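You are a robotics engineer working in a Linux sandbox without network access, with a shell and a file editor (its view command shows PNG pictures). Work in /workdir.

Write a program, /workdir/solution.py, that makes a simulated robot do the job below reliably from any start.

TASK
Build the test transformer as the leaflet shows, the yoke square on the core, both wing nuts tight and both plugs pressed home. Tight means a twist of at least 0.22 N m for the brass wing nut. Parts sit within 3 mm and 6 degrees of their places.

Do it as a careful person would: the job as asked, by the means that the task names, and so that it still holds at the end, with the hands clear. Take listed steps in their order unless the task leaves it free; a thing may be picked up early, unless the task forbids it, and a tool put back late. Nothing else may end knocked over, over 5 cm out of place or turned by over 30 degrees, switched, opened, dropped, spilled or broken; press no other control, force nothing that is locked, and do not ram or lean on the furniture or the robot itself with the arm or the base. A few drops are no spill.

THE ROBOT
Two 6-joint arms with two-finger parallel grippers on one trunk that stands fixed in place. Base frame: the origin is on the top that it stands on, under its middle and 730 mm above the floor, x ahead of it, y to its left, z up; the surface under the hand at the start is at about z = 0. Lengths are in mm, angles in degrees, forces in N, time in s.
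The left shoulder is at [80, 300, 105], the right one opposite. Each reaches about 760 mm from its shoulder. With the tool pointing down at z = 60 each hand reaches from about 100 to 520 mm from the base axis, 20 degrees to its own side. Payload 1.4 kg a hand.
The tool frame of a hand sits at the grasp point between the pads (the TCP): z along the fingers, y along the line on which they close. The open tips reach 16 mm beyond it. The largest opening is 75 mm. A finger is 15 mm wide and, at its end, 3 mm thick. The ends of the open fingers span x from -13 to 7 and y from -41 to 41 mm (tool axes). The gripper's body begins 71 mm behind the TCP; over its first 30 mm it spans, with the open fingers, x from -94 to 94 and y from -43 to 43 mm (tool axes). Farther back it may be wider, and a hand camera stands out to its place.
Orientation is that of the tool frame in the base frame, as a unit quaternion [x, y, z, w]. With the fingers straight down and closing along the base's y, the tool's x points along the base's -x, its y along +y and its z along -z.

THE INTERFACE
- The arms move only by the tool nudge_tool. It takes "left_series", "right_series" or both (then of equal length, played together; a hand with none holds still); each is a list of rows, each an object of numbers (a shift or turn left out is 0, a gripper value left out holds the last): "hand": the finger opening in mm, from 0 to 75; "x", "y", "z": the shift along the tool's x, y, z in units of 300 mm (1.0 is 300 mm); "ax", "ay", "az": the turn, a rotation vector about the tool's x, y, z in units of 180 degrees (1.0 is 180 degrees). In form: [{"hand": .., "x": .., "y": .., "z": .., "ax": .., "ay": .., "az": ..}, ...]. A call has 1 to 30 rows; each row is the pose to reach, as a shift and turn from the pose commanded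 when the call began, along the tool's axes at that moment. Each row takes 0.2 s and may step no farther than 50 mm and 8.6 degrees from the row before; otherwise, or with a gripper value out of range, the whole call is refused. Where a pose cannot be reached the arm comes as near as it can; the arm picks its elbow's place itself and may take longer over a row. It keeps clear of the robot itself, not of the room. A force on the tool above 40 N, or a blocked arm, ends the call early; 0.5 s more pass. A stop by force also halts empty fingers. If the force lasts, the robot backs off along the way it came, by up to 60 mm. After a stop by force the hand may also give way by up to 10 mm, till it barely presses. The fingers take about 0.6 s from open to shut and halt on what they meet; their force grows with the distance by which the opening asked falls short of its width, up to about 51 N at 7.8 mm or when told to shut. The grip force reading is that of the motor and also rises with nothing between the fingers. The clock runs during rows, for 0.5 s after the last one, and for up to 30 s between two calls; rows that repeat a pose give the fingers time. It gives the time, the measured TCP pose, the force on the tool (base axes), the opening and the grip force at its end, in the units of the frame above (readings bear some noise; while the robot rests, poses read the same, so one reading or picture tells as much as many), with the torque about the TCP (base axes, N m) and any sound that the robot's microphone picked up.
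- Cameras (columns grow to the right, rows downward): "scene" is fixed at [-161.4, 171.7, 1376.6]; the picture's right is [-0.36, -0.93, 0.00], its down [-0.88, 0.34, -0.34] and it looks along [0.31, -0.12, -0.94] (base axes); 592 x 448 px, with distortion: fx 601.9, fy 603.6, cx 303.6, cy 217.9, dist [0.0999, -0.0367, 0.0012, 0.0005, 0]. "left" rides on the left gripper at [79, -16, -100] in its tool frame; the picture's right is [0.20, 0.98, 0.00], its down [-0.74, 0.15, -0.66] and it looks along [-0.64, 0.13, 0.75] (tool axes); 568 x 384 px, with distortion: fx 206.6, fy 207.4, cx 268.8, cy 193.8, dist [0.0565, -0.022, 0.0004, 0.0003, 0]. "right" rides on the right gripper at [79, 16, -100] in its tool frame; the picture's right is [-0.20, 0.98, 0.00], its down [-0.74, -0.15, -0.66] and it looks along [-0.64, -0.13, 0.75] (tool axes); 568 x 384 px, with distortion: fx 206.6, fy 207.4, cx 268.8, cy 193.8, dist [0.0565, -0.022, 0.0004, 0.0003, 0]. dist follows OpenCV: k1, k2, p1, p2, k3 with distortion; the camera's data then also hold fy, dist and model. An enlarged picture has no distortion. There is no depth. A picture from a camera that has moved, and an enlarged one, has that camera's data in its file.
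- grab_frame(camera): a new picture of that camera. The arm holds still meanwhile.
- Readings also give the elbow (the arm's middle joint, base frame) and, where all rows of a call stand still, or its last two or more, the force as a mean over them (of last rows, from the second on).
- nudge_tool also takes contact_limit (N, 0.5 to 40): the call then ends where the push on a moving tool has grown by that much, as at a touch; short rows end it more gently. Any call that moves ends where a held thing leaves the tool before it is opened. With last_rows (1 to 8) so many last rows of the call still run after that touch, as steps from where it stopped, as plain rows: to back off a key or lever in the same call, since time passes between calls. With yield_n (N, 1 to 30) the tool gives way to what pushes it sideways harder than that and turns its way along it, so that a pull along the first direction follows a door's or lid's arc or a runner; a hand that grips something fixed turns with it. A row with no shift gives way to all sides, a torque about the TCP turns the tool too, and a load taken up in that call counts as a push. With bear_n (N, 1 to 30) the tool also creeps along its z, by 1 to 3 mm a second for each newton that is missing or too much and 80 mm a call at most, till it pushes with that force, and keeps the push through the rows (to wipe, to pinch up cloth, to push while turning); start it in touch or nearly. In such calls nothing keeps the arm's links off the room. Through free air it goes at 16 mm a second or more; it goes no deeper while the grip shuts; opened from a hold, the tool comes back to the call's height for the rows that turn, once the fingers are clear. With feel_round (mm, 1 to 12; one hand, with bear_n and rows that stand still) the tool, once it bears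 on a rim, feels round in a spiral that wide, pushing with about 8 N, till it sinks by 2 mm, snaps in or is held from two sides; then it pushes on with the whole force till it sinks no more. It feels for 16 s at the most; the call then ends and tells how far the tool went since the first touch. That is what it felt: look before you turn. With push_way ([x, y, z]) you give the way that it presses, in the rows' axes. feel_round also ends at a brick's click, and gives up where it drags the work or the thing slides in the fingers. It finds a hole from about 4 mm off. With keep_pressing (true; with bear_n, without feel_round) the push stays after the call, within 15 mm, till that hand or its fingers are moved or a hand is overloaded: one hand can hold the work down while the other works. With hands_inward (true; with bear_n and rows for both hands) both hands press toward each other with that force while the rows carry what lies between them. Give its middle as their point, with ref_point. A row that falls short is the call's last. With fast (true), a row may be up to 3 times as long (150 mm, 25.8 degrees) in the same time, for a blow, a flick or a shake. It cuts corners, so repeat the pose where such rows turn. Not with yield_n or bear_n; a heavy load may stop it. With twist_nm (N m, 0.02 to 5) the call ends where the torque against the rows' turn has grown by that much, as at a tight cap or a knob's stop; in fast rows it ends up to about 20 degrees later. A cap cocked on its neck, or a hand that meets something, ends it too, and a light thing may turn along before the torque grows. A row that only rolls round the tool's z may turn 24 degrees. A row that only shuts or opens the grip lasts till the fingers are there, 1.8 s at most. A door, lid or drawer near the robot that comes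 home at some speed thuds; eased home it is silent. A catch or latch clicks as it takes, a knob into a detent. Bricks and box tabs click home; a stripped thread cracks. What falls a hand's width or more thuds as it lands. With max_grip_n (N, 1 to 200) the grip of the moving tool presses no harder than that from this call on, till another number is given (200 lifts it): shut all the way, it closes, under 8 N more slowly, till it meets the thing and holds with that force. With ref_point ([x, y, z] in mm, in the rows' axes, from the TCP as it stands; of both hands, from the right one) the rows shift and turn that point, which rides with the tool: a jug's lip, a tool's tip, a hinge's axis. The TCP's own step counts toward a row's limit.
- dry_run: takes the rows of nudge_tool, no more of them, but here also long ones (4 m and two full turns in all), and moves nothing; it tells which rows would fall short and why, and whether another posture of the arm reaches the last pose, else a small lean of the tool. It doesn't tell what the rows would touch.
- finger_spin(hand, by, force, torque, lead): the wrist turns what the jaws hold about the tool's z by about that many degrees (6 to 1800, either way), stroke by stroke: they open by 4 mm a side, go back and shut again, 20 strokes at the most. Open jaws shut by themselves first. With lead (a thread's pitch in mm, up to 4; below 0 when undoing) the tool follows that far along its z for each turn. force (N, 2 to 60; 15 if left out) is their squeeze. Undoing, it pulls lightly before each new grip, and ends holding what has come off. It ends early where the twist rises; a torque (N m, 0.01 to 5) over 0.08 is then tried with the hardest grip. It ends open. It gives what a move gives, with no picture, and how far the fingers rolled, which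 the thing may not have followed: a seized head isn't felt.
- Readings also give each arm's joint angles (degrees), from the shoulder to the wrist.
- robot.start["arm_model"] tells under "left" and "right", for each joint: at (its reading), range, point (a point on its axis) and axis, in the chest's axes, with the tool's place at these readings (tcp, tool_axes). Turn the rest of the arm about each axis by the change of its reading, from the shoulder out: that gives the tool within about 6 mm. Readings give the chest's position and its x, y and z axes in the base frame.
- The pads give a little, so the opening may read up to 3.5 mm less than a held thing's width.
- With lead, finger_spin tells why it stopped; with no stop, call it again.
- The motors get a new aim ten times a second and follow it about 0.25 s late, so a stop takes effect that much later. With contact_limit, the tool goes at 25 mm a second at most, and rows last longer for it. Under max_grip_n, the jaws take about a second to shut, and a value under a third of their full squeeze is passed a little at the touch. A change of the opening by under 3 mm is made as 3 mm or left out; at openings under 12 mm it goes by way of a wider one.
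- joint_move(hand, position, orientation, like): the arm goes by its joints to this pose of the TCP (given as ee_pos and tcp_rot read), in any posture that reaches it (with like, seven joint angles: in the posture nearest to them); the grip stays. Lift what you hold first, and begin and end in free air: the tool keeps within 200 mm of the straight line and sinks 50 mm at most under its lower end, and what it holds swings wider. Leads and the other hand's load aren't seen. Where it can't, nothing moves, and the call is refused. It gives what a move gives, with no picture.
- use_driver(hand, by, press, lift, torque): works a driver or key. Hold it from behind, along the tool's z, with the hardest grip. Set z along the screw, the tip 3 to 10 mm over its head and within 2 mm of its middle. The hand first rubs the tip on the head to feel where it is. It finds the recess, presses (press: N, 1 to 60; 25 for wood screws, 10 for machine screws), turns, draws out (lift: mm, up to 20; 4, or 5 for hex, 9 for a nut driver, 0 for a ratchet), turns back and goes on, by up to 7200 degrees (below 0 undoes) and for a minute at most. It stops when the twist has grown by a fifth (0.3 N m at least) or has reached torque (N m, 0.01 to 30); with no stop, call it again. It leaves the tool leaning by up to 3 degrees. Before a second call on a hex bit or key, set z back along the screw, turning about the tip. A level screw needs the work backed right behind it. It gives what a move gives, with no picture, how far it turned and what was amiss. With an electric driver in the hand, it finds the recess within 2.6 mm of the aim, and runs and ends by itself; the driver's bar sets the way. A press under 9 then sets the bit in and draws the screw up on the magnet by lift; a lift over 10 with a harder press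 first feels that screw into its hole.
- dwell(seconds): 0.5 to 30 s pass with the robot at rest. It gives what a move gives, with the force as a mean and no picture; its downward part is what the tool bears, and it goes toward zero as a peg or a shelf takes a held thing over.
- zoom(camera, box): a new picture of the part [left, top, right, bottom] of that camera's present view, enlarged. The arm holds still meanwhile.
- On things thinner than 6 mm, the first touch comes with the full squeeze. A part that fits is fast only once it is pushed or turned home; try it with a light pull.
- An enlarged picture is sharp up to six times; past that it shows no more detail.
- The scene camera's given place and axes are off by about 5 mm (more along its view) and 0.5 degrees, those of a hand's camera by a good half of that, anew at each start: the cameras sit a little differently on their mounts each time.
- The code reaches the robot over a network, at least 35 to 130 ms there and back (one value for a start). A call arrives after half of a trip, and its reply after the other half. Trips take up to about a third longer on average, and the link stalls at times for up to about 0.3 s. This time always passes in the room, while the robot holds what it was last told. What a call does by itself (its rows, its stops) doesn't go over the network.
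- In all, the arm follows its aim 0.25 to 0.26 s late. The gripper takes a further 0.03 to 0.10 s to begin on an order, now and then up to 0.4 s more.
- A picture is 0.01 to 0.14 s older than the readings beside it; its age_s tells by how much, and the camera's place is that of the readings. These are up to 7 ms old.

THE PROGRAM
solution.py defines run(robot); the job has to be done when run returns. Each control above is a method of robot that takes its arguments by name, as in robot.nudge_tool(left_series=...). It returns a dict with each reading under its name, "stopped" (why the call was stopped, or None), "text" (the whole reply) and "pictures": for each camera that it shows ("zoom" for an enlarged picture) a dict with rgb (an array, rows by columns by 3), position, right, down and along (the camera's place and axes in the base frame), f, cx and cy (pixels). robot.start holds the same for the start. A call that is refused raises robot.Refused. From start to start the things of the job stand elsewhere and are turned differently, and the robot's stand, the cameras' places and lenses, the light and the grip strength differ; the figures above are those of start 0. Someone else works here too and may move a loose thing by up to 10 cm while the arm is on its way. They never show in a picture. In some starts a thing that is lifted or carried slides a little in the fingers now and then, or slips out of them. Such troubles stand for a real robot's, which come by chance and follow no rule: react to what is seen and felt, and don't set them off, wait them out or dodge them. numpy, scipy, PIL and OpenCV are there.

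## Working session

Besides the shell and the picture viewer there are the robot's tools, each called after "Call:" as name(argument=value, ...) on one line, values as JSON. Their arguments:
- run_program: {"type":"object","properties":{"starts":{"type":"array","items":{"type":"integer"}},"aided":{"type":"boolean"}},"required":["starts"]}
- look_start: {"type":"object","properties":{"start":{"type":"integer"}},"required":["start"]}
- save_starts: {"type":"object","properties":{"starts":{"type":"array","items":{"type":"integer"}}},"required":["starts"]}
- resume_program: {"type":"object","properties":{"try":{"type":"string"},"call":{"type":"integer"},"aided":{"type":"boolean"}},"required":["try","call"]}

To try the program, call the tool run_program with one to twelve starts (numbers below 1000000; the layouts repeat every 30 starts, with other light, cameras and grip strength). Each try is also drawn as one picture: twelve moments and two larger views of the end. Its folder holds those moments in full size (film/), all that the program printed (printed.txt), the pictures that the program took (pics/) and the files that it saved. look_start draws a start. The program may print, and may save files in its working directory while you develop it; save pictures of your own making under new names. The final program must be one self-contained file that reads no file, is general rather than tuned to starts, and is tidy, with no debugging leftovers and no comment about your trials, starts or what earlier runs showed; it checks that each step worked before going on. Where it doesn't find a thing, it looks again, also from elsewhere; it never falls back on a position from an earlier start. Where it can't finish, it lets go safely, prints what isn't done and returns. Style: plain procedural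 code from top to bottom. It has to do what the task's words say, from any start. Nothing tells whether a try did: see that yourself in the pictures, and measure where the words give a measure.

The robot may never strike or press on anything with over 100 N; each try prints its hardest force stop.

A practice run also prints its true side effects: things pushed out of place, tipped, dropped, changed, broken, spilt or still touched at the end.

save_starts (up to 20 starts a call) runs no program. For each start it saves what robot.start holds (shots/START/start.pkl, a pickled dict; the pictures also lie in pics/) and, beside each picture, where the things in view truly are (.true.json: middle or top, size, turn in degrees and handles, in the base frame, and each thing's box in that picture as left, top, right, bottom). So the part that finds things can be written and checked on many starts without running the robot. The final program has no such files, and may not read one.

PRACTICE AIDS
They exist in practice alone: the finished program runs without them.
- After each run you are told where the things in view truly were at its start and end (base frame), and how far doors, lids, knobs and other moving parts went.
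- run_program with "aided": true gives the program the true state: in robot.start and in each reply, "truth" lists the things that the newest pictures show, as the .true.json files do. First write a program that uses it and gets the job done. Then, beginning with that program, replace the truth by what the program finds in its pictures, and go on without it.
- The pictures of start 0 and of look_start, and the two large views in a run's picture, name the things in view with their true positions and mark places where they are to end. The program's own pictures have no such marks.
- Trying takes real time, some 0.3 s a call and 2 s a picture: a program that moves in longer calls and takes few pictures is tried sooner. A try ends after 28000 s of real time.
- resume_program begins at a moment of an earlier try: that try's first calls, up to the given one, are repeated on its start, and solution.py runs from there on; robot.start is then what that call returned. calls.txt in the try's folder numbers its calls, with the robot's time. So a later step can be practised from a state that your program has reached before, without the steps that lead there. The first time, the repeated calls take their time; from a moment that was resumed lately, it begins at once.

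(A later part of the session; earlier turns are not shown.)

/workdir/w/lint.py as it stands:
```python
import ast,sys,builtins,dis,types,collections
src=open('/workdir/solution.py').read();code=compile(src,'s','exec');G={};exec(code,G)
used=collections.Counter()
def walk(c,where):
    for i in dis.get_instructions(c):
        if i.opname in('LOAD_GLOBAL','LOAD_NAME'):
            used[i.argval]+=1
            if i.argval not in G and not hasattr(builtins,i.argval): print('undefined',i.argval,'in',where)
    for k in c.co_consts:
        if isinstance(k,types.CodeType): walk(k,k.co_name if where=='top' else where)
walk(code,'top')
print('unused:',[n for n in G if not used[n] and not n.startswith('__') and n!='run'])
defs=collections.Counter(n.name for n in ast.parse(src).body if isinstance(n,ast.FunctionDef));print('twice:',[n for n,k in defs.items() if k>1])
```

Call:
run_program(starts=[114,91,92,98,99,100,104,106,107,111,142,113], aided=true)

```text
start 114: the program ran to its end; ended at 1001 s after 510 calls; force stops 0; side effects: none; picture: runs/021_start114/film.png
truly, at the start (base frame, mm): fibre spacer middle [270.0, 275.0, 14.0], turned -90.0 degrees; red coil middle [357.0, 264.0, 35.0], turned 152.0 degrees; fibre spacer middle [279.0, -168.0, 14.0], turned 91.0 degrees; blue coil middle [401.0, -111.0, 35.0], turned 135.0 degrees; insulating plate middle [280.0, 435.0, 25.0], turned -90.0 degrees; iron yoke middle [376.0, 369.0, 23.0], turned 160.0 degrees; clamp bar middle [455.0, 370.0, 26.0], turned -90.0 degrees; brass wing nut middle [407.0, -216.0, 18.0], turned -74.0 degrees; brass wing nut middle [261.0, -22.0, 18.0], turned 79.0 degrees; bridging plug middle [370.0, -190.0, 32.0], turned -90.0 degrees; lamp plug middle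 [485.0, -70.0, 17.0], turned 95.0 degrees; yellow measuring lead middle [462.0, -372.0, 2.0]; blue measuring lead middle [461.0, -425.0, 2.0]; transformer stand middle [345.0, 100.0, 89.0], turned -90.0 degrees; transformer kit board middle [365.0, 100.0, 13.0], turned -90.0 degrees; yellow test plug middle [592.0, -358.0, 7.0], turned -90.0 degrees
truly, at the end (base frame, mm): fibre spacer middle [345.0, 142.0, 58.0], turned 179.0 degrees; red coil middle [337.0, 142.0, 87.0], turned -91.0 degrees; fibre spacer middle [346.0, 58.0, 58.0], turned -180.0 degrees; blue coil middle [337.0, 58.0, 87.0], turned -90.0 degrees; insulating plate middle [345.0, 100.0, 115.0], turned 90.0 degrees; iron yoke middle [344.0, 99.0, 133.0], turned 90.0 degrees; clamp bar middle [344.0, 100.0, 150.0], turned 90.0 degrees; brass wing nut middle [345.0, 10.0, 164.0], turned 129.0 degrees; brass wing nut middle [345.0, 190.0, 164.0], turned 68.0 degrees; bridging plug middle [309.0, 143.0, 117.0], turned -91.0 degrees; lamp plug middle [310.0, 58.0, 122.0], turned 90.0 degrees; blue measuring lead middle [461.0, -425.0, 2.0]; yellow measuring lead middle [462.0, -372.0, 2.0]; black measuring lead middle [461.0, 572.0, 2.0]; red measuring lead middle [461.0, 625.0, 2.0]; blue test plug middle [592.0, -439.0, 7.0], turned -90.0 degrees
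  15   26.9 ASTRAY right [ 0.17 -0.92  1.82 -1.17 -0.04 -0.03]
 314  637.7 WENT WRONG pick right nut
 423  864.4 ASTRAY right [-0.19  1.72 -3.28  1.62  0.23 -0.06]
 510 The transformer is built.
 510 SNAP end t 1001.0

start 91: the program ran to its end; ended at 972 s after 502 calls; force stops 0; side effects: none; picture: runs/021_start91/film.png
truly, at the start (base frame, mm): fibre spacer middle [259.0, 191.0, 14.0], turned -54.0 degrees; red coil middle [381.0, 199.0, 35.0], turned -147.0 degrees; fibre spacer middle [270.0, -175.0, 14.0], turned -90.0 degrees; blue coil middle [371.0, -230.0, 35.0], turned 93.0 degrees; insulating plate middle [280.0, 335.0, 25.0], turned -90.0 degrees; iron yoke middle [380.0, 335.0, 23.0], turned -86.0 degrees; clamp bar middle [455.0, 270.0, 26.0], turned -90.0 degrees; brass wing nut middle [279.0, -284.0, 18.0], turned 114.0 degrees; brass wing nut middle [299.0, -340.0, 18.0], turned -102.0 degrees; bridging plug middle [411.0, -315.0, 17.0], turned -169.0 degrees; lamp plug middle [386.0, -443.0, 16.0], turned -72.0 degrees; black measuring lead middle [461.0, 472.0, 2.0]; yellow measuring lead middle [462.0, -472.0, 2.0]; transformer leaflet middle [645.0, 228.0, 133.0], turned -90.0 degrees; red measuring lead middle [461.0, 525.0, 2.0]; blue measuring lead middle [461.0, -525.0, 2.0]
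truly, at the end (base frame, mm): fibre spacer middle [345.0, 42.0, 58.0], turned 180.0 degrees; red coil middle [337.0, 42.0, 87.0], turned -90.0 degrees; fibre spacer middle [345.0, -42.0, 58.0], turned -90.0 degrees; blue coil middle [337.0, -42.0, 87.0], turned -91.0 degrees; insulating plate middle [345.0, 0.0, 115.0], turned -90.0 degrees; iron yoke middle [345.0, 0.0, 133.0], turned 90.0 degrees; clamp bar middle [345.0, -1.0, 150.0], turned -90.0 degrees; brass wing nut middle [345.0, 90.0, 164.0], turned 125.0 degrees; brass wing nut middle [345.0, -90.0, 164.0], turned 102.0 degrees; bridging plug middle [309.0, 42.0, 118.0], turned 90.0 degrees; lamp plug middle [309.0, -42.0, 122.0], turned 89.0 degrees; yellow measuring lead middle [462.0, -472.0, 2.0]; black measuring lead middle [461.0, 472.0, 2.0]; blue measuring lead middle [461.0, -525.0, 2.0]; red measuring lead middle [461.0, 525.0, 2.0]; yellow test plug middle [592.0, -458.0, 7.0], turned -90.0 degrees
  52  103.8 WENT WRONG pick left spacer
 228  457.1 WENT WRONG pick left nut
 439  886.7 WENT WRONG pick lamp plug
 502 The transformer is built.
 502 SNAP end t 972.4

start 92: the program ran to its end; ended at 814 s after 445 calls; force stops 0; side effects: none; picture: runs/021_start92/film.png
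truly, at the start (base frame, mm): fibre spacer middle [259.0, 255.0, 14.0], turned 76.0 degrees; red coil middle [358.0, 242.0, 35.0], turned -65.0 degrees; fibre spacer middle [264.0, -165.0, 14.0], turned 126.0 degrees; blue coil middle [357.0, -142.0, 35.0], turned -110.0 degrees; insulating plate middle [280.0, 385.0, 25.0], turned -90.0 degrees; iron yoke middle [380.0, 385.0, 23.0], turned -86.0 degrees; clamp bar middle [455.0, 320.0, 26.0], turned -90.0 degrees; brass wing nut middle [332.0, -220.0, 18.0], turned -143.0 degrees; brass wing nut middle [335.0, -291.0, 18.0], turned -99.0 degrees; bridging plug middle [430.0, -271.0, 17.0], turned 12.0 degrees; lamp plug middle [423.0, -374.0, 17.0], turned -119.0 degrees; yellow measuring lead middle [462.0, -422.0, 2.0]; blue measuring lead middle [461.0, -475.0, 2.0]; transformer leaflet middle [645.0, 278.0, 133.0], turned -90.0 degrees; yellow test plug middle [592.0, -408.0, 7.0], turned -90.0 degrees; black measuring lead middle [461.0, 522.0, 2.0]
truly, at the end (base frame, mm): fibre spacer middle [345.0, 92.0, 58.0], turned -90.0 degrees; red coil middle [337.0, 92.0, 87.0], turned -90.0 degrees; fibre spacer middle [345.0, 8.0, 58.0], turned -89.0 degrees; blue coil middle [337.0, 8.0, 87.0], turned -90.0 degrees; insulating plate middle [345.0, 50.0, 115.0], turned 90.0 degrees; iron yoke middle [343.0, 49.0, 133.0], turned 90.0 degrees; clamp bar middle [345.0, 50.0, 150.0], turned 89.0 degrees; brass wing nut middle [345.0, 140.0, 164.0], turned 131.0 degrees; brass wing nut middle [345.0, -40.0, 164.0], turned 101.0 degrees; bridging plug middle [309.0, 92.0, 118.0], turned 90.0 degrees; lamp plug middle [309.0, 8.0, 122.0], turned 90.0 degrees; yellow measuring lead middle [462.0, -422.0, 2.0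]; blue measuring lead middle [461.0, -475.0, 2.0]; black measuring lead middle [461.0, 522.0, 2.0]; red measuring lead middle [461.0, 575.0, 2.0]; yellow test plug middle [592.0, -436.0, 7.0], turned -90.0 degrees
 218  370.6 ASTRAY left [ 0.23  2.3  -4.79  2.52 -0.02 -0.04]
 223  378.1 WENT WRONG pick left nut
 290  533.8 WENT WRONG pick right nut
 365  700.6 SHOVES [-6.3 -6.1 -0.6] [3.2 1.9 1.1]
 445 The transformer is built.
 445 SNAP end t 814.4

start 98: the program ran to its end; ended at 911 s after 480 calls; force stops 0; side effects: none; picture: runs/021_start98/film.png
truly, at the start (base frame, mm): fibre spacer middle [259.0, 201.0, 14.0], turned 154.0 degrees; red coil middle [371.0, 157.0, 35.0], turned -83.0 degrees; fibre spacer middle [271.0, -212.0, 14.0], turned -172.0 degrees; blue coil middle [391.0, -153.0, 35.0], turned -91.0 degrees; insulating plate middle [280.0, 335.0, 25.0], turned -90.0 degrees; iron yoke middle [374.0, 318.0, 23.0], turned -128.0 degrees; clamp bar middle [455.0, 270.0, 26.0], turned -90.0 degrees; brass wing nut middle [395.0, -226.0, 18.0], turned 176.0 degrees; brass wing nut middle [270.0, -340.0, 20.0], turned -60.0 degrees; bridging plug middle [312.0, -303.0, 17.0], turned -59.0 degrees; lamp plug middle [391.0, -427.0, 17.0], turned 52.0 degrees; black measuring lead middle [461.0, 472.0, 2.0]; yellow measuring lead middle [462.0, -472.0, 2.0]; transformer leaflet middle [645.0, 228.0, 133.0], turned -90.0 degrees; red measuring lead middle [461.0, 525.0, 2.0]; blue measuring lead middle [461.0, -525.0, 2.0]
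truly, at the end (base frame, mm): fibre spacer middle [345.0, 42.0, 58.0], turned 0.0 degrees; red coil middle [338.0, 42.0, 87.0], turned -90.0 degrees; fibre spacer middle [345.0, -42.0, 58.0], turned -180.0 degrees; blue coil middle [337.0, -42.0, 87.0], turned -90.0 degrees; insulating plate middle [345.0, 0.0, 115.0], turned 90.0 degrees; iron yoke middle [346.0, 0.0, 133.0], turned 90.0 degrees; clamp bar middle [344.0, -1.0, 150.0], turned -90.0 degrees; brass wing nut middle [345.0, 90.0, 164.0], turned 130.0 degrees; brass wing nut middle [345.0, -90.0, 164.0], turned -82.0 degrees; bridging plug middle [310.0, 42.0, 117.0], turned 90.0 degrees; lamp plug middle [309.0, -43.0, 121.0], turned 90.0 degrees; black measuring lead middle [461.0, 472.0, 2.0]; yellow measuring lead middle [462.0, -472.0, 2.0]; red measuring lead middle [461.0, 525.0, 2.0]; blue measuring lead middle [461.0, -525.0, 2.0]; black test plug middle [592.0, 458.0, 7.0], turned -90.0 degrees
 226  428.2 WENT WRONG pick left nut
 251  472.5 ASTRAY right [ 0.13  0.56 -1.63  0.72  0.14  0.14]
 480 The transformer is built.
 480 SNAP end t 911.0

start 99: the program ran to its end; ended at 878 s after 455 calls; force stops 0; side effects: none; picture: runs/021_start99/film.png
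truly, at the start (base frame, mm): fibre spacer middle [270.0, 175.0, 14.0], turned -90.0 degrees; red coil middle [382.0, 172.0, 35.0], turned -145.0 degrees; fibre spacer middle [325.0, -166.0, 14.0], turned 67.0 degrees; blue coil middle [415.0, -217.0, 35.0], turned 15.0 degrees; insulating plate middle [280.0, 335.0, 25.0], turned -90.0 degrees; iron yoke middle [380.0, 335.0, 23.0], turned -86.0 degrees; clamp bar middle [455.0, 270.0, 26.0], turned -90.0 degrees; brass wing nut middle [270.0, -270.0, 20.0], turned -120.0 degrees; brass wing nut middle [408.0, -304.0, 18.0], turned 63.0 degrees; bridging plug middle [323.0, -344.0, 17.0], turned -83.0 degrees; lamp plug middle [361.0, -435.0, 17.0], turned -28.0 degrees; black measuring lead middle [461.0, 472.0, 2.0]; yellow measuring lead middle [462.0, -472.0, 2.0]; transformer leaflet middle [645.0, 228.0, 133.0], turned -90.0 degrees; red measuring lead middle [461.0, 525.0, 2.0]; blue measuring lead middle [461.0, -525.0, 2.0]
truly, at the end (base frame, mm): fibre spacer middle [345.0, 42.0, 58.0], turned 180.0 degrees; red coil middle [337.0, 42.0, 87.0], turned -90.0 degrees; fibre spacer middle [344.0, -42.0, 58.0], turned 180.0 degrees; blue coil middle [337.0, -42.0, 87.0], turned -90.0 degrees; insulating plate middle [345.0, 0.0, 115.0], turned -90.0 degrees; iron yoke middle [345.0, -1.0, 133.0], turned 89.0 degrees; clamp bar middle [344.0, 0.0, 150.0], turned -90.0 degrees; brass wing nut middle [345.0, 90.0, 164.0], turned -53.0 degrees; brass wing nut middle [345.0, -90.0, 164.0], turned 98.0 degrees; bridging plug middle [309.0, 41.0, 118.0], turned 90.0 degrees; lamp plug middle [309.0, -43.0, 122.0], turned 90.0 degrees; yellow measuring lead middle [462.0, -472.0, 2.0]; blue measuring lead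 middle [461.0, -525.0, 2.0]; black measuring lead middle [461.0, 472.0, 2.0]; red measuring lead middle [461.0, 525.0, 2.0]; yellow test plug middle [592.0, -458.0, 7.0], turned -90.0 degrees
 455 The transformer is built.
 455 SNAP end t 877.6

start 100: the program ran to its end; ended at 840 s after 443 calls; force stops 0; side effects: none; picture: runs/021_start100/film.png
truly, at the start (base frame, mm): fibre spacer middle [262.0, 267.0, 14.0], turned -179.0 degrees; red coil middle [357.0, 280.0, 35.0], turned -86.0 degrees; fibre spacer middle [270.0, -75.0, 14.0], turned -90.0 degrees; blue coil middle [357.0, -92.0, 35.0], turned -110.0 degrees; insulating plate middle [280.0, 435.0, 25.0], turned -90.0 degrees; iron yoke middle [380.0, 435.0, 23.0], turned -86.0 degrees; clamp bar middle [455.0, 370.0, 26.0], turned -90.0 degrees; brass wing nut middle [268.0, -240.0, 18.0], turned 140.0 degrees; brass wing nut middle [328.0, -162.0, 18.0], turned -20.0 degrees; bridging plug middle [329.0, -215.0, 17.0], turned -133.0 degrees; lamp plug middle [467.0, -160.0, 17.0], turned 123.0 degrees; yellow measuring lead middle [462.0, -372.0, 2.0]; blue measuring lead middle [461.0, -425.0, 2.0]; transformer stand middle [345.0, 100.0, 89.0], turned -90.0 degrees; yellow test plug middle [592.0, -358.0, 7.0], turned -90.0 degrees; transformer kit board middle [365.0, 100.0, 13.0], turned -90.0 degrees
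truly, at the end (base frame, mm): fibre spacer middle [345.0, 142.0, 58.0], turned 90.0 degrees; red coil middle [337.0, 142.0, 87.0], turned -90.0 degrees; fibre spacer middle [345.0, 58.0, 58.0], turned 0.0 degrees; blue coil middle [337.0, 58.0, 87.0], turned -90.0 degrees; insulating plate middle [345.0, 100.0, 115.0], turned 90.0 degrees; iron yoke middle [345.0, 100.0, 133.0], turned 90.0 degrees; clamp bar middle [345.0, 99.0, 150.0], turned 90.0 degrees; brass wing nut middle [345.0, 10.0, 164.0], turned 127.0 degrees; brass wing nut middle [345.0, 190.0, 164.0], turned 40.0 degrees; bridging plug middle [309.0, 142.0, 117.0], turned 90.0 degrees; lamp plug middle [309.0, 58.0, 122.0], turned 90.0 degrees; blue measuring lead middle [461.0, -425.0, 2.0]; yellow measuring lead middle [462.0, -372.0, 2.0]; black measuring lead middle [461.0, 572.0, 2.0]; red measuring lead middle [461.0, 625.0, 2.0]; transformer stand middle [345.0, 100.0, 89.0], turned -90.0 degrees
 196  346.2 WENT WRONG pick left nut
 277  527.5 WENT WRONG pick right nut
 443 The transformer is built.
 443 SNAP end t 840.0

start 104: the program ran to its end; ended at 880 s after 471 calls; force stops 0; side effects: none; picture: runs/021_start104/film.png
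truly, at the start (base frame, mm): fibre spacer middle [270.0, 225.0, 14.0], turned -90.0 degrees; red coil middle [368.0, 283.0, 35.0], turned 97.0 degrees; fibre spacer middle [261.0, -99.0, 14.0], turned -72.0 degrees; blue coil middle [423.0, -143.0, 35.0], turned 13.0 degrees; insulating plate middle [280.0, 385.0, 25.0], turned -90.0 degrees; iron yoke middle [380.0, 385.0, 23.0], turned -86.0 degrees; clamp bar middle [455.0, 320.0, 26.0], turned -90.0 degrees; brass wing nut middle [285.0, -193.0, 18.0], turned -141.0 degrees; brass wing nut middle [332.0, -168.0, 18.0], turned 11.0 degrees; bridging plug middle [420.0, -244.0, 17.0], turned 139.0 degrees; lamp plug middle [432.0, -327.0, 17.0], turned -10.0 degrees; yellow measuring lead middle [462.0, -422.0, 2.0]; blue measuring lead middle [461.0, -475.0, 2.0]; transformer leaflet middle [645.0, 278.0, 133.0], turned -90.0 degrees; yellow test plug middle [592.0, -408.0, 7.0], turned -90.0 degrees; black measuring lead middle [461.0, 522.0, 2.0]
truly, at the end (base frame, mm): fibre spacer middle [345.0, 92.0, 58.0], turned 180.0 degrees; red coil middle [337.0, 92.0, 87.0], turned -90.0 degrees; fibre spacer middle [345.0, 8.0, 58.0], turned 0.0 degrees; blue coil middle [337.0, 8.0, 87.0], turned -90.0 degrees; insulating plate middle [345.0, 50.0, 115.0], turned 90.0 degrees; iron yoke middle [345.0, 49.0, 133.0], turned 90.0 degrees; clamp bar middle [345.0, 49.0, 150.0], turned 90.0 degrees; brass wing nut middle [345.0, -40.0, 164.0], turned 99.0 degrees; brass wing nut middle [345.0, 140.0, 164.0], turned 38.0 degrees; bridging plug middle [309.0, 92.0, 118.0], turned 90.0 degrees; lamp plug middle [309.0, 8.0, 122.0], turned 90.0 degrees; yellow measuring lead middle [462.0, -422.0, 2.0]; blue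 measuring lead middle [461.0, -475.0, 2.0]; black measuring lead middle [461.0, 522.0, 2.0]; red measuring lead middle [461.0, 575.0, 2.0]; yellow test plug middle [592.0, -436.0, 7.0], turned -90.0 degrees
 471 The transformer is built.
 471 SNAP end t 880.3

start 106: the program ran to its end; ended at 1072 s after 559 calls; force stops 0; side effects: none; picture: runs/021_start106/film.png
truly, at the start (base frame, mm): fibre spacer middle [270.0, 225.0, 14.0], turned -90.0 degrees; red coil middle [380.0, 207.0, 35.0], turned 106.0 degrees; fibre spacer middle [257.0, -152.0, 14.0], turned -41.0 degrees; blue coil middle [489.0, -325.0, 35.0], turned 121.0 degrees; insulating plate middle [280.0, 385.0, 25.0], turned -90.0 degrees; iron yoke middle [376.0, 350.0, 23.0], turned 134.0 degrees; clamp bar middle [455.0, 320.0, 26.0], turned -90.0 degrees; brass wing nut middle [283.0, -296.0, 18.0], turned -20.0 degrees; brass wing nut middle [347.0, -211.0, 18.0], turned 37.0 degrees; bridging plug middle [326.0, -281.0, 17.0], turned 158.0 degrees; lamp plug middle [492.0, -88.0, 17.0], turned 63.0 degrees; yellow measuring lead middle [462.0, -422.0, 2.0]; blue measuring lead middle [461.0, -475.0, 2.0]; transformer leaflet middle [645.0, 278.0, 133.0], turned -90.0 degrees; yellow test plug middle [592.0, -408.0, 7.0], turned -90.0 degrees; black measuring lead middle [461.0, 522.0, 2.0]
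truly, at the end (base frame, mm): fibre spacer middle [345.0, 93.0, 58.0], turned 180.0 degrees; red coil middle [337.0, 93.0, 87.0], turned -90.0 degrees; fibre spacer middle [344.0, 8.0, 58.0], turned 90.0 degrees; blue coil middle [337.0, 8.0, 87.0], turned -90.0 degrees; insulating plate middle [345.0, 51.0, 115.0], turned 90.0 degrees; iron yoke middle [345.0, 50.0, 133.0], turned 90.0 degrees; clamp bar middle [344.0, 49.0, 150.0], turned -91.0 degrees; brass wing nut middle [344.0, -40.0, 164.0], turned 97.0 degrees; brass wing nut middle [345.0, 140.0, 164.0], turned 36.0 degrees; bridging plug middle [309.0, 93.0, 117.0], turned 90.0 degrees; lamp plug middle [309.0, 9.0, 121.0], turned 90.0 degrees; yellow measuring lead middle [462.0, -422.0, 2.0]; blue measuring lead middle [461.0, -475.0, 2.0]; black measuring lead middle [461.0, 522.0, 2.0]; red measuring lead middle [461.0, 575.0, 2.0]; yellow test plug middle [592.0, -436.0, 7.0], turned -90.0 degrees
 220  422.6 WENT WRONG place bar
 231  443.1 FOLLOW STAND 0.8487394957983193 [-0.77 -0.69  0.    0.    
 261  495.6 WENT WRONG pick left nut
 342  668.7 WENT WRONG pick right nut
 422  849.7 WENT WRONG pick bridging plug
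 480  951.4 PUSH lamp plug [-76.21 -44.     0.  ]
 559 The transformer is built.
 559 SNAP end t 1071.5

start 107: the program ran to its end; ended at 943 s after 490 calls; force stops 0; side effects: none; picture: runs/021_start107/film.png
truly, at the start (base frame, mm): fibre spacer middle [270.0, 175.0, 14.0], turned -90.0 degrees; red coil middle [387.0, 196.0, 35.0], turned -67.0 degrees; fibre spacer middle [432.0, -287.0, 14.0], turned -97.0 degrees; blue coil middle [327.0, -172.0, 35.0], turned -18.0 degrees; insulating plate middle [280.0, 335.0, 25.0], turned -90.0 degrees; iron yoke middle [395.0, 307.0, 23.0], turned 80.0 degrees; clamp bar middle [455.0, 270.0, 26.0], turned -90.0 degrees; brass wing nut middle [297.0, -264.0, 18.0], turned -45.0 degrees; brass wing nut middle [403.0, -133.0, 18.0], turned -19.0 degrees; bridging plug middle [257.0, -131.0, 17.0], turned 26.0 degrees; lamp plug middle [361.0, -439.0, 17.0], turned -50.0 degrees; black measuring lead middle [461.0, 472.0, 2.0]; yellow measuring lead middle [462.0, -472.0, 2.0]; transformer leaflet middle [645.0, 228.0, 133.0], turned -90.0 degrees; red measuring lead middle [461.0, 525.0, 2.0]; blue measuring lead middle [461.0, -525.0, 2.0]
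truly, at the end (base frame, mm): fibre spacer middle [345.0, 42.0, 58.0], turned -180.0 degrees; red coil middle [338.0, 43.0, 87.0], turned -90.0 degrees; fibre spacer middle [345.0, -42.0, 58.0], turned 90.0 degrees; blue coil middle [337.0, -42.0, 87.0], turned -90.0 degrees; insulating plate middle [345.0, 0.0, 115.0], turned -90.0 degrees; iron yoke middle [344.0, 0.0, 133.0], turned 89.0 degrees; clamp bar middle [345.0, 1.0, 150.0], turned -91.0 degrees; brass wing nut middle [345.0, 90.0, 164.0], turned 126.0 degrees; brass wing nut middle [345.0, -90.0, 164.0], turned 102.0 degrees; bridging plug middle [310.0, 43.0, 118.0], turned 90.0 degrees; lamp plug middle [309.0, -42.0, 122.0], turned 90.0 degrees; yellow measuring lead middle [462.0, -472.0, 2.0]; black measuring lead middle [461.0, 472.0, 2.0]; blue measuring lead middle [461.0, -525.0, 2.0]; red measuring lead middle [461.0, 525.0, 2.0]; yellow test plug middle [592.0, -458.0, 7.0], turned -90.0 degrees
 220  408.5 WENT WRONG pick left nut
 305  602.9 PUSH right nut [ -0. -68.   0.]
 490 The transformer is built.
 490 SNAP end t 943.1

start 111: the program ran to its end; ended at 999 s after 499 calls; force stops 0; side effects: none; picture: runs/021_start111/film.png
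truly, at the start (base frame, mm): fibre spacer middle [267.0, 185.0, 14.0], turned 157.0 degrees; red coil middle [339.0, 162.0, 35.0], turned 0.0 degrees; fibre spacer middle [270.0, -225.0, 14.0], turned -90.0 degrees; blue coil middle [387.0, -261.0, 35.0], turned -68.0 degrees; insulating plate middle [280.0, 285.0, 25.0], turned -90.0 degrees; iron yoke middle [350.0, 268.0, 23.0], turned -100.0 degrees; clamp bar middle [455.0, 220.0, 26.0], turned -90.0 degrees; brass wing nut middle [337.0, -377.0, 18.0], turned -169.0 degrees; brass wing nut middle [336.0, -324.0, 18.0], turned -178.0 degrees; bridging plug middle [406.0, -338.0, 17.0], turned 149.0 degrees; lamp plug middle [472.0, -342.0, 17.0], turned -54.0 degrees; black measuring lead middle [461.0, 422.0, 2.0]; red measuring lead middle [461.0, 475.0, 2.0]; black test plug middle [592.0, 408.0, 7.0], turned -90.0 degrees; transformer stand middle [345.0, -50.0, 89.0], turned -90.0 degrees; yellow measuring lead middle [462.0, -522.0, 2.0]
truly, at the end (base frame, mm): fibre spacer middle [345.0, -8.0, 58.0], turned 0.0 degrees; red coil middle [337.0, -8.0, 87.0], turned -90.0 degrees; fibre spacer middle [345.0, -92.0, 58.0], turned -90.0 degrees; blue coil middle [337.0, -92.0, 87.0], turned -90.0 degrees; insulating plate middle [345.0, -50.0, 115.0], turned 90.0 degrees; iron yoke middle [345.0, -50.0, 133.0], turned -90.0 degrees; clamp bar middle [344.0, -51.0, 150.0], turned -90.0 degrees; brass wing nut middle [345.0, 40.0, 164.0], turned 125.0 degrees; bridging plug middle [309.0, -8.0, 118.0], turned 90.0 degrees; lamp plug middle [309.0, -92.0, 122.0], turned 90.0 degrees; black measuring lead middle [461.0, 422.0, 2.0]; red measuring lead middle [461.0, 475.0, 2.0]; yellow measuring lead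 middle [462.0, -522.0, 2.0]; blue measuring lead middle [461.0, -575.0, 2.0]; black test plug middle [592.0, 436.0, 7.0], turned -90.0 degrees; red test plug middle [592.0, 461.0, 7.0], turned -90.0 degrees
  93  196.7 WENT WRONG pick red coil
 499 The transformer is built.
 499 SNAP end t 999.2

start 142: the program ran to its end; ended at 846 s after 470 calls; force stops 0; side effects: none; picture: runs/021_start142/film.png
truly, at the start (base frame, mm): fibre spacer middle [270.0, 75.0, 14.0], turned -90.0 degrees; red coil middle [358.0, 92.0, 35.0], turned -65.0 degrees; fibre spacer middle [258.0, -301.0, 14.0], turned 93.0 degrees; blue coil middle [357.0, -292.0, 35.0], turned -110.0 degrees; insulating plate middle [280.0, 235.0, 25.0], turned -90.0 degrees; iron yoke middle [380.0, 235.0, 23.0], turned -86.0 degrees; clamp bar middle [455.0, 170.0, 26.0], turned -90.0 degrees; brass wing nut middle [270.0, -370.0, 20.0], turned -120.0 degrees; brass wing nut middle [314.0, -386.0, 18.0], turned 66.0 degrees; bridging plug middle [405.0, -411.0, 17.0], turned -170.0 degrees; lamp plug middle [427.0, -461.0, 17.0], turned -64.0 degrees; black measuring lead middle [461.0, 372.0, 2.0]; red measuring lead middle [461.0, 425.0, 2.0]; transformer stand middle [345.0, -100.0, 89.0], turned -90.0 degrees; transformer kit board middle [365.0, -100.0, 13.0], turned -90.0 degrees; black test plug middle [592.0, 358.0, 7.0], turned -90.0 degrees
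truly, at the end (base frame, mm): fibre spacer middle [345.0, -58.0, 58.0], turned 180.0 degrees; red coil middle [337.0, -58.0, 87.0], turned -90.0 degrees; fibre spacer middle [345.0, -142.0, 58.0], turned -90.0 degrees; blue coil middle [337.0, -142.0, 87.0], turned -90.0 degrees; insulating plate middle [345.0, -100.0, 115.0], turned -90.0 degrees; iron yoke middle [344.0, -101.0, 133.0], turned -90.0 degrees; clamp bar middle [345.0, -100.0, 150.0], turned -90.0 degrees; brass wing nut middle [345.0, -10.0, 164.0], turned -82.0 degrees; brass wing nut middle [345.0, -190.0, 164.0], turned 67.0 degrees; bridging plug middle [309.0, -57.0, 117.0], turned 90.0 degrees; lamp plug middle [309.0, -142.0, 122.0], turned 90.0 degrees; red measuring lead middle [461.0, 425.0, 2.0]; black measuring lead middle [461.0, 372.0, 2.0]; yellow measuring lead middle [462.0, -572.0, 2.0]; blue measuring lead middle [461.0, -625.0, 2.0]; red test plug middle [592.0, 439.0, 7.0], turned -90.0 degrees
 162  269.6 ASTRAY left [-0.18 -0.6   1.87 -1.16 -0.09  0.01]
 185  300.9 ASTRAY left [-0.08 -0.48  1.67 -0.98  0.13 -0.22]
 201  324.6 WENT WRONG pick left nut
 355  656.4 PUSH bridging plug [22.78 85.    0.  ]
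 470 The transformer is built.
 470 SNAP end t 845.8

start 113: the program ran to its end; ended at 929 s after 508 calls; force stops 0; side effects: none; picture: runs/021_start113/film.png
truly, at the start (base frame, mm): fibre spacer middle [294.0, 135.0, 14.0], turned -169.0 degrees; red coil middle [383.0, 107.0, 35.0], turned -91.0 degrees; fibre spacer middle [270.0, -275.0, 14.0], turned -90.0 degrees; blue coil middle [357.0, -292.0, 35.0], turned -110.0 degrees; insulating plate middle [280.0, 235.0, 25.0], turned -90.0 degrees; iron yoke middle [380.0, 235.0, 23.0], turned -86.0 degrees; clamp bar middle [455.0, 170.0, 26.0], turned -90.0 degrees; brass wing nut middle [429.0, -269.0, 18.0], turned 115.0 degrees; brass wing nut middle [401.0, -396.0, 18.0], turned 107.0 degrees; bridging plug middle [326.0, -428.0, 17.0], turned -60.0 degrees; lamp plug middle [485.0, -368.0, 17.0], turned -147.0 degrees; black measuring lead middle [461.0, 372.0, 2.0]; red measuring lead middle [461.0, 425.0, 2.0]; transformer stand middle [345.0, -100.0, 89.0], turned -90.0 degrees; transformer kit board middle [365.0, -100.0, 13.0], turned -90.0 degrees; black test plug middle [592.0, 358.0, 7.0], turned -90.0 degrees
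truly, at the end (base frame, mm): fibre spacer middle [345.0, -58.0, 58.0], turned 180.0 degrees; red coil middle [337.0, -58.0, 87.0], turned -90.0 degrees; fibre spacer middle [345.0, -142.0, 58.0], turned 0.0 degrees; blue coil middle [337.0, -142.0, 87.0], turned -90.0 degrees; insulating plate middle [345.0, -100.0, 115.0], turned -90.0 degrees; iron yoke middle [344.0, -101.0, 133.0], turned -91.0 degrees; clamp bar middle [345.0, -101.0, 150.0], turned -90.0 degrees; brass wing nut middle [345.0, -10.0, 164.0], turned 97.0 degrees; brass wing nut middle [345.0, -190.0, 164.0], turned 69.0 degrees; bridging plug middle [309.0, -58.0, 118.0], turned 90.0 degrees; lamp plug middle [309.0, -142.0, 122.0], turned 90.0 degrees; red measuring lead middle [461.0, 425.0, 2.0]; black measuring lead middle [461.0, 372.0, 2.0]; yellow measuring lead middle [462.0, -572.0, 2.0]; blue measuring lead middle [461.0, -625.0, 2.0]; transformer stand middle [345.0, -100.0, 89.0], turned -90.0 degrees
 198  323.4 WENT WRONG pick left nut
 281  510.5 PUSH right nut [22.78 85.    0.  ]
 299  545.9 WENT WRONG place right nut
 317  572.2 WENT WRONG place right nut
 508 The transformer is built.
 508 SNAP end t 929.4
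```

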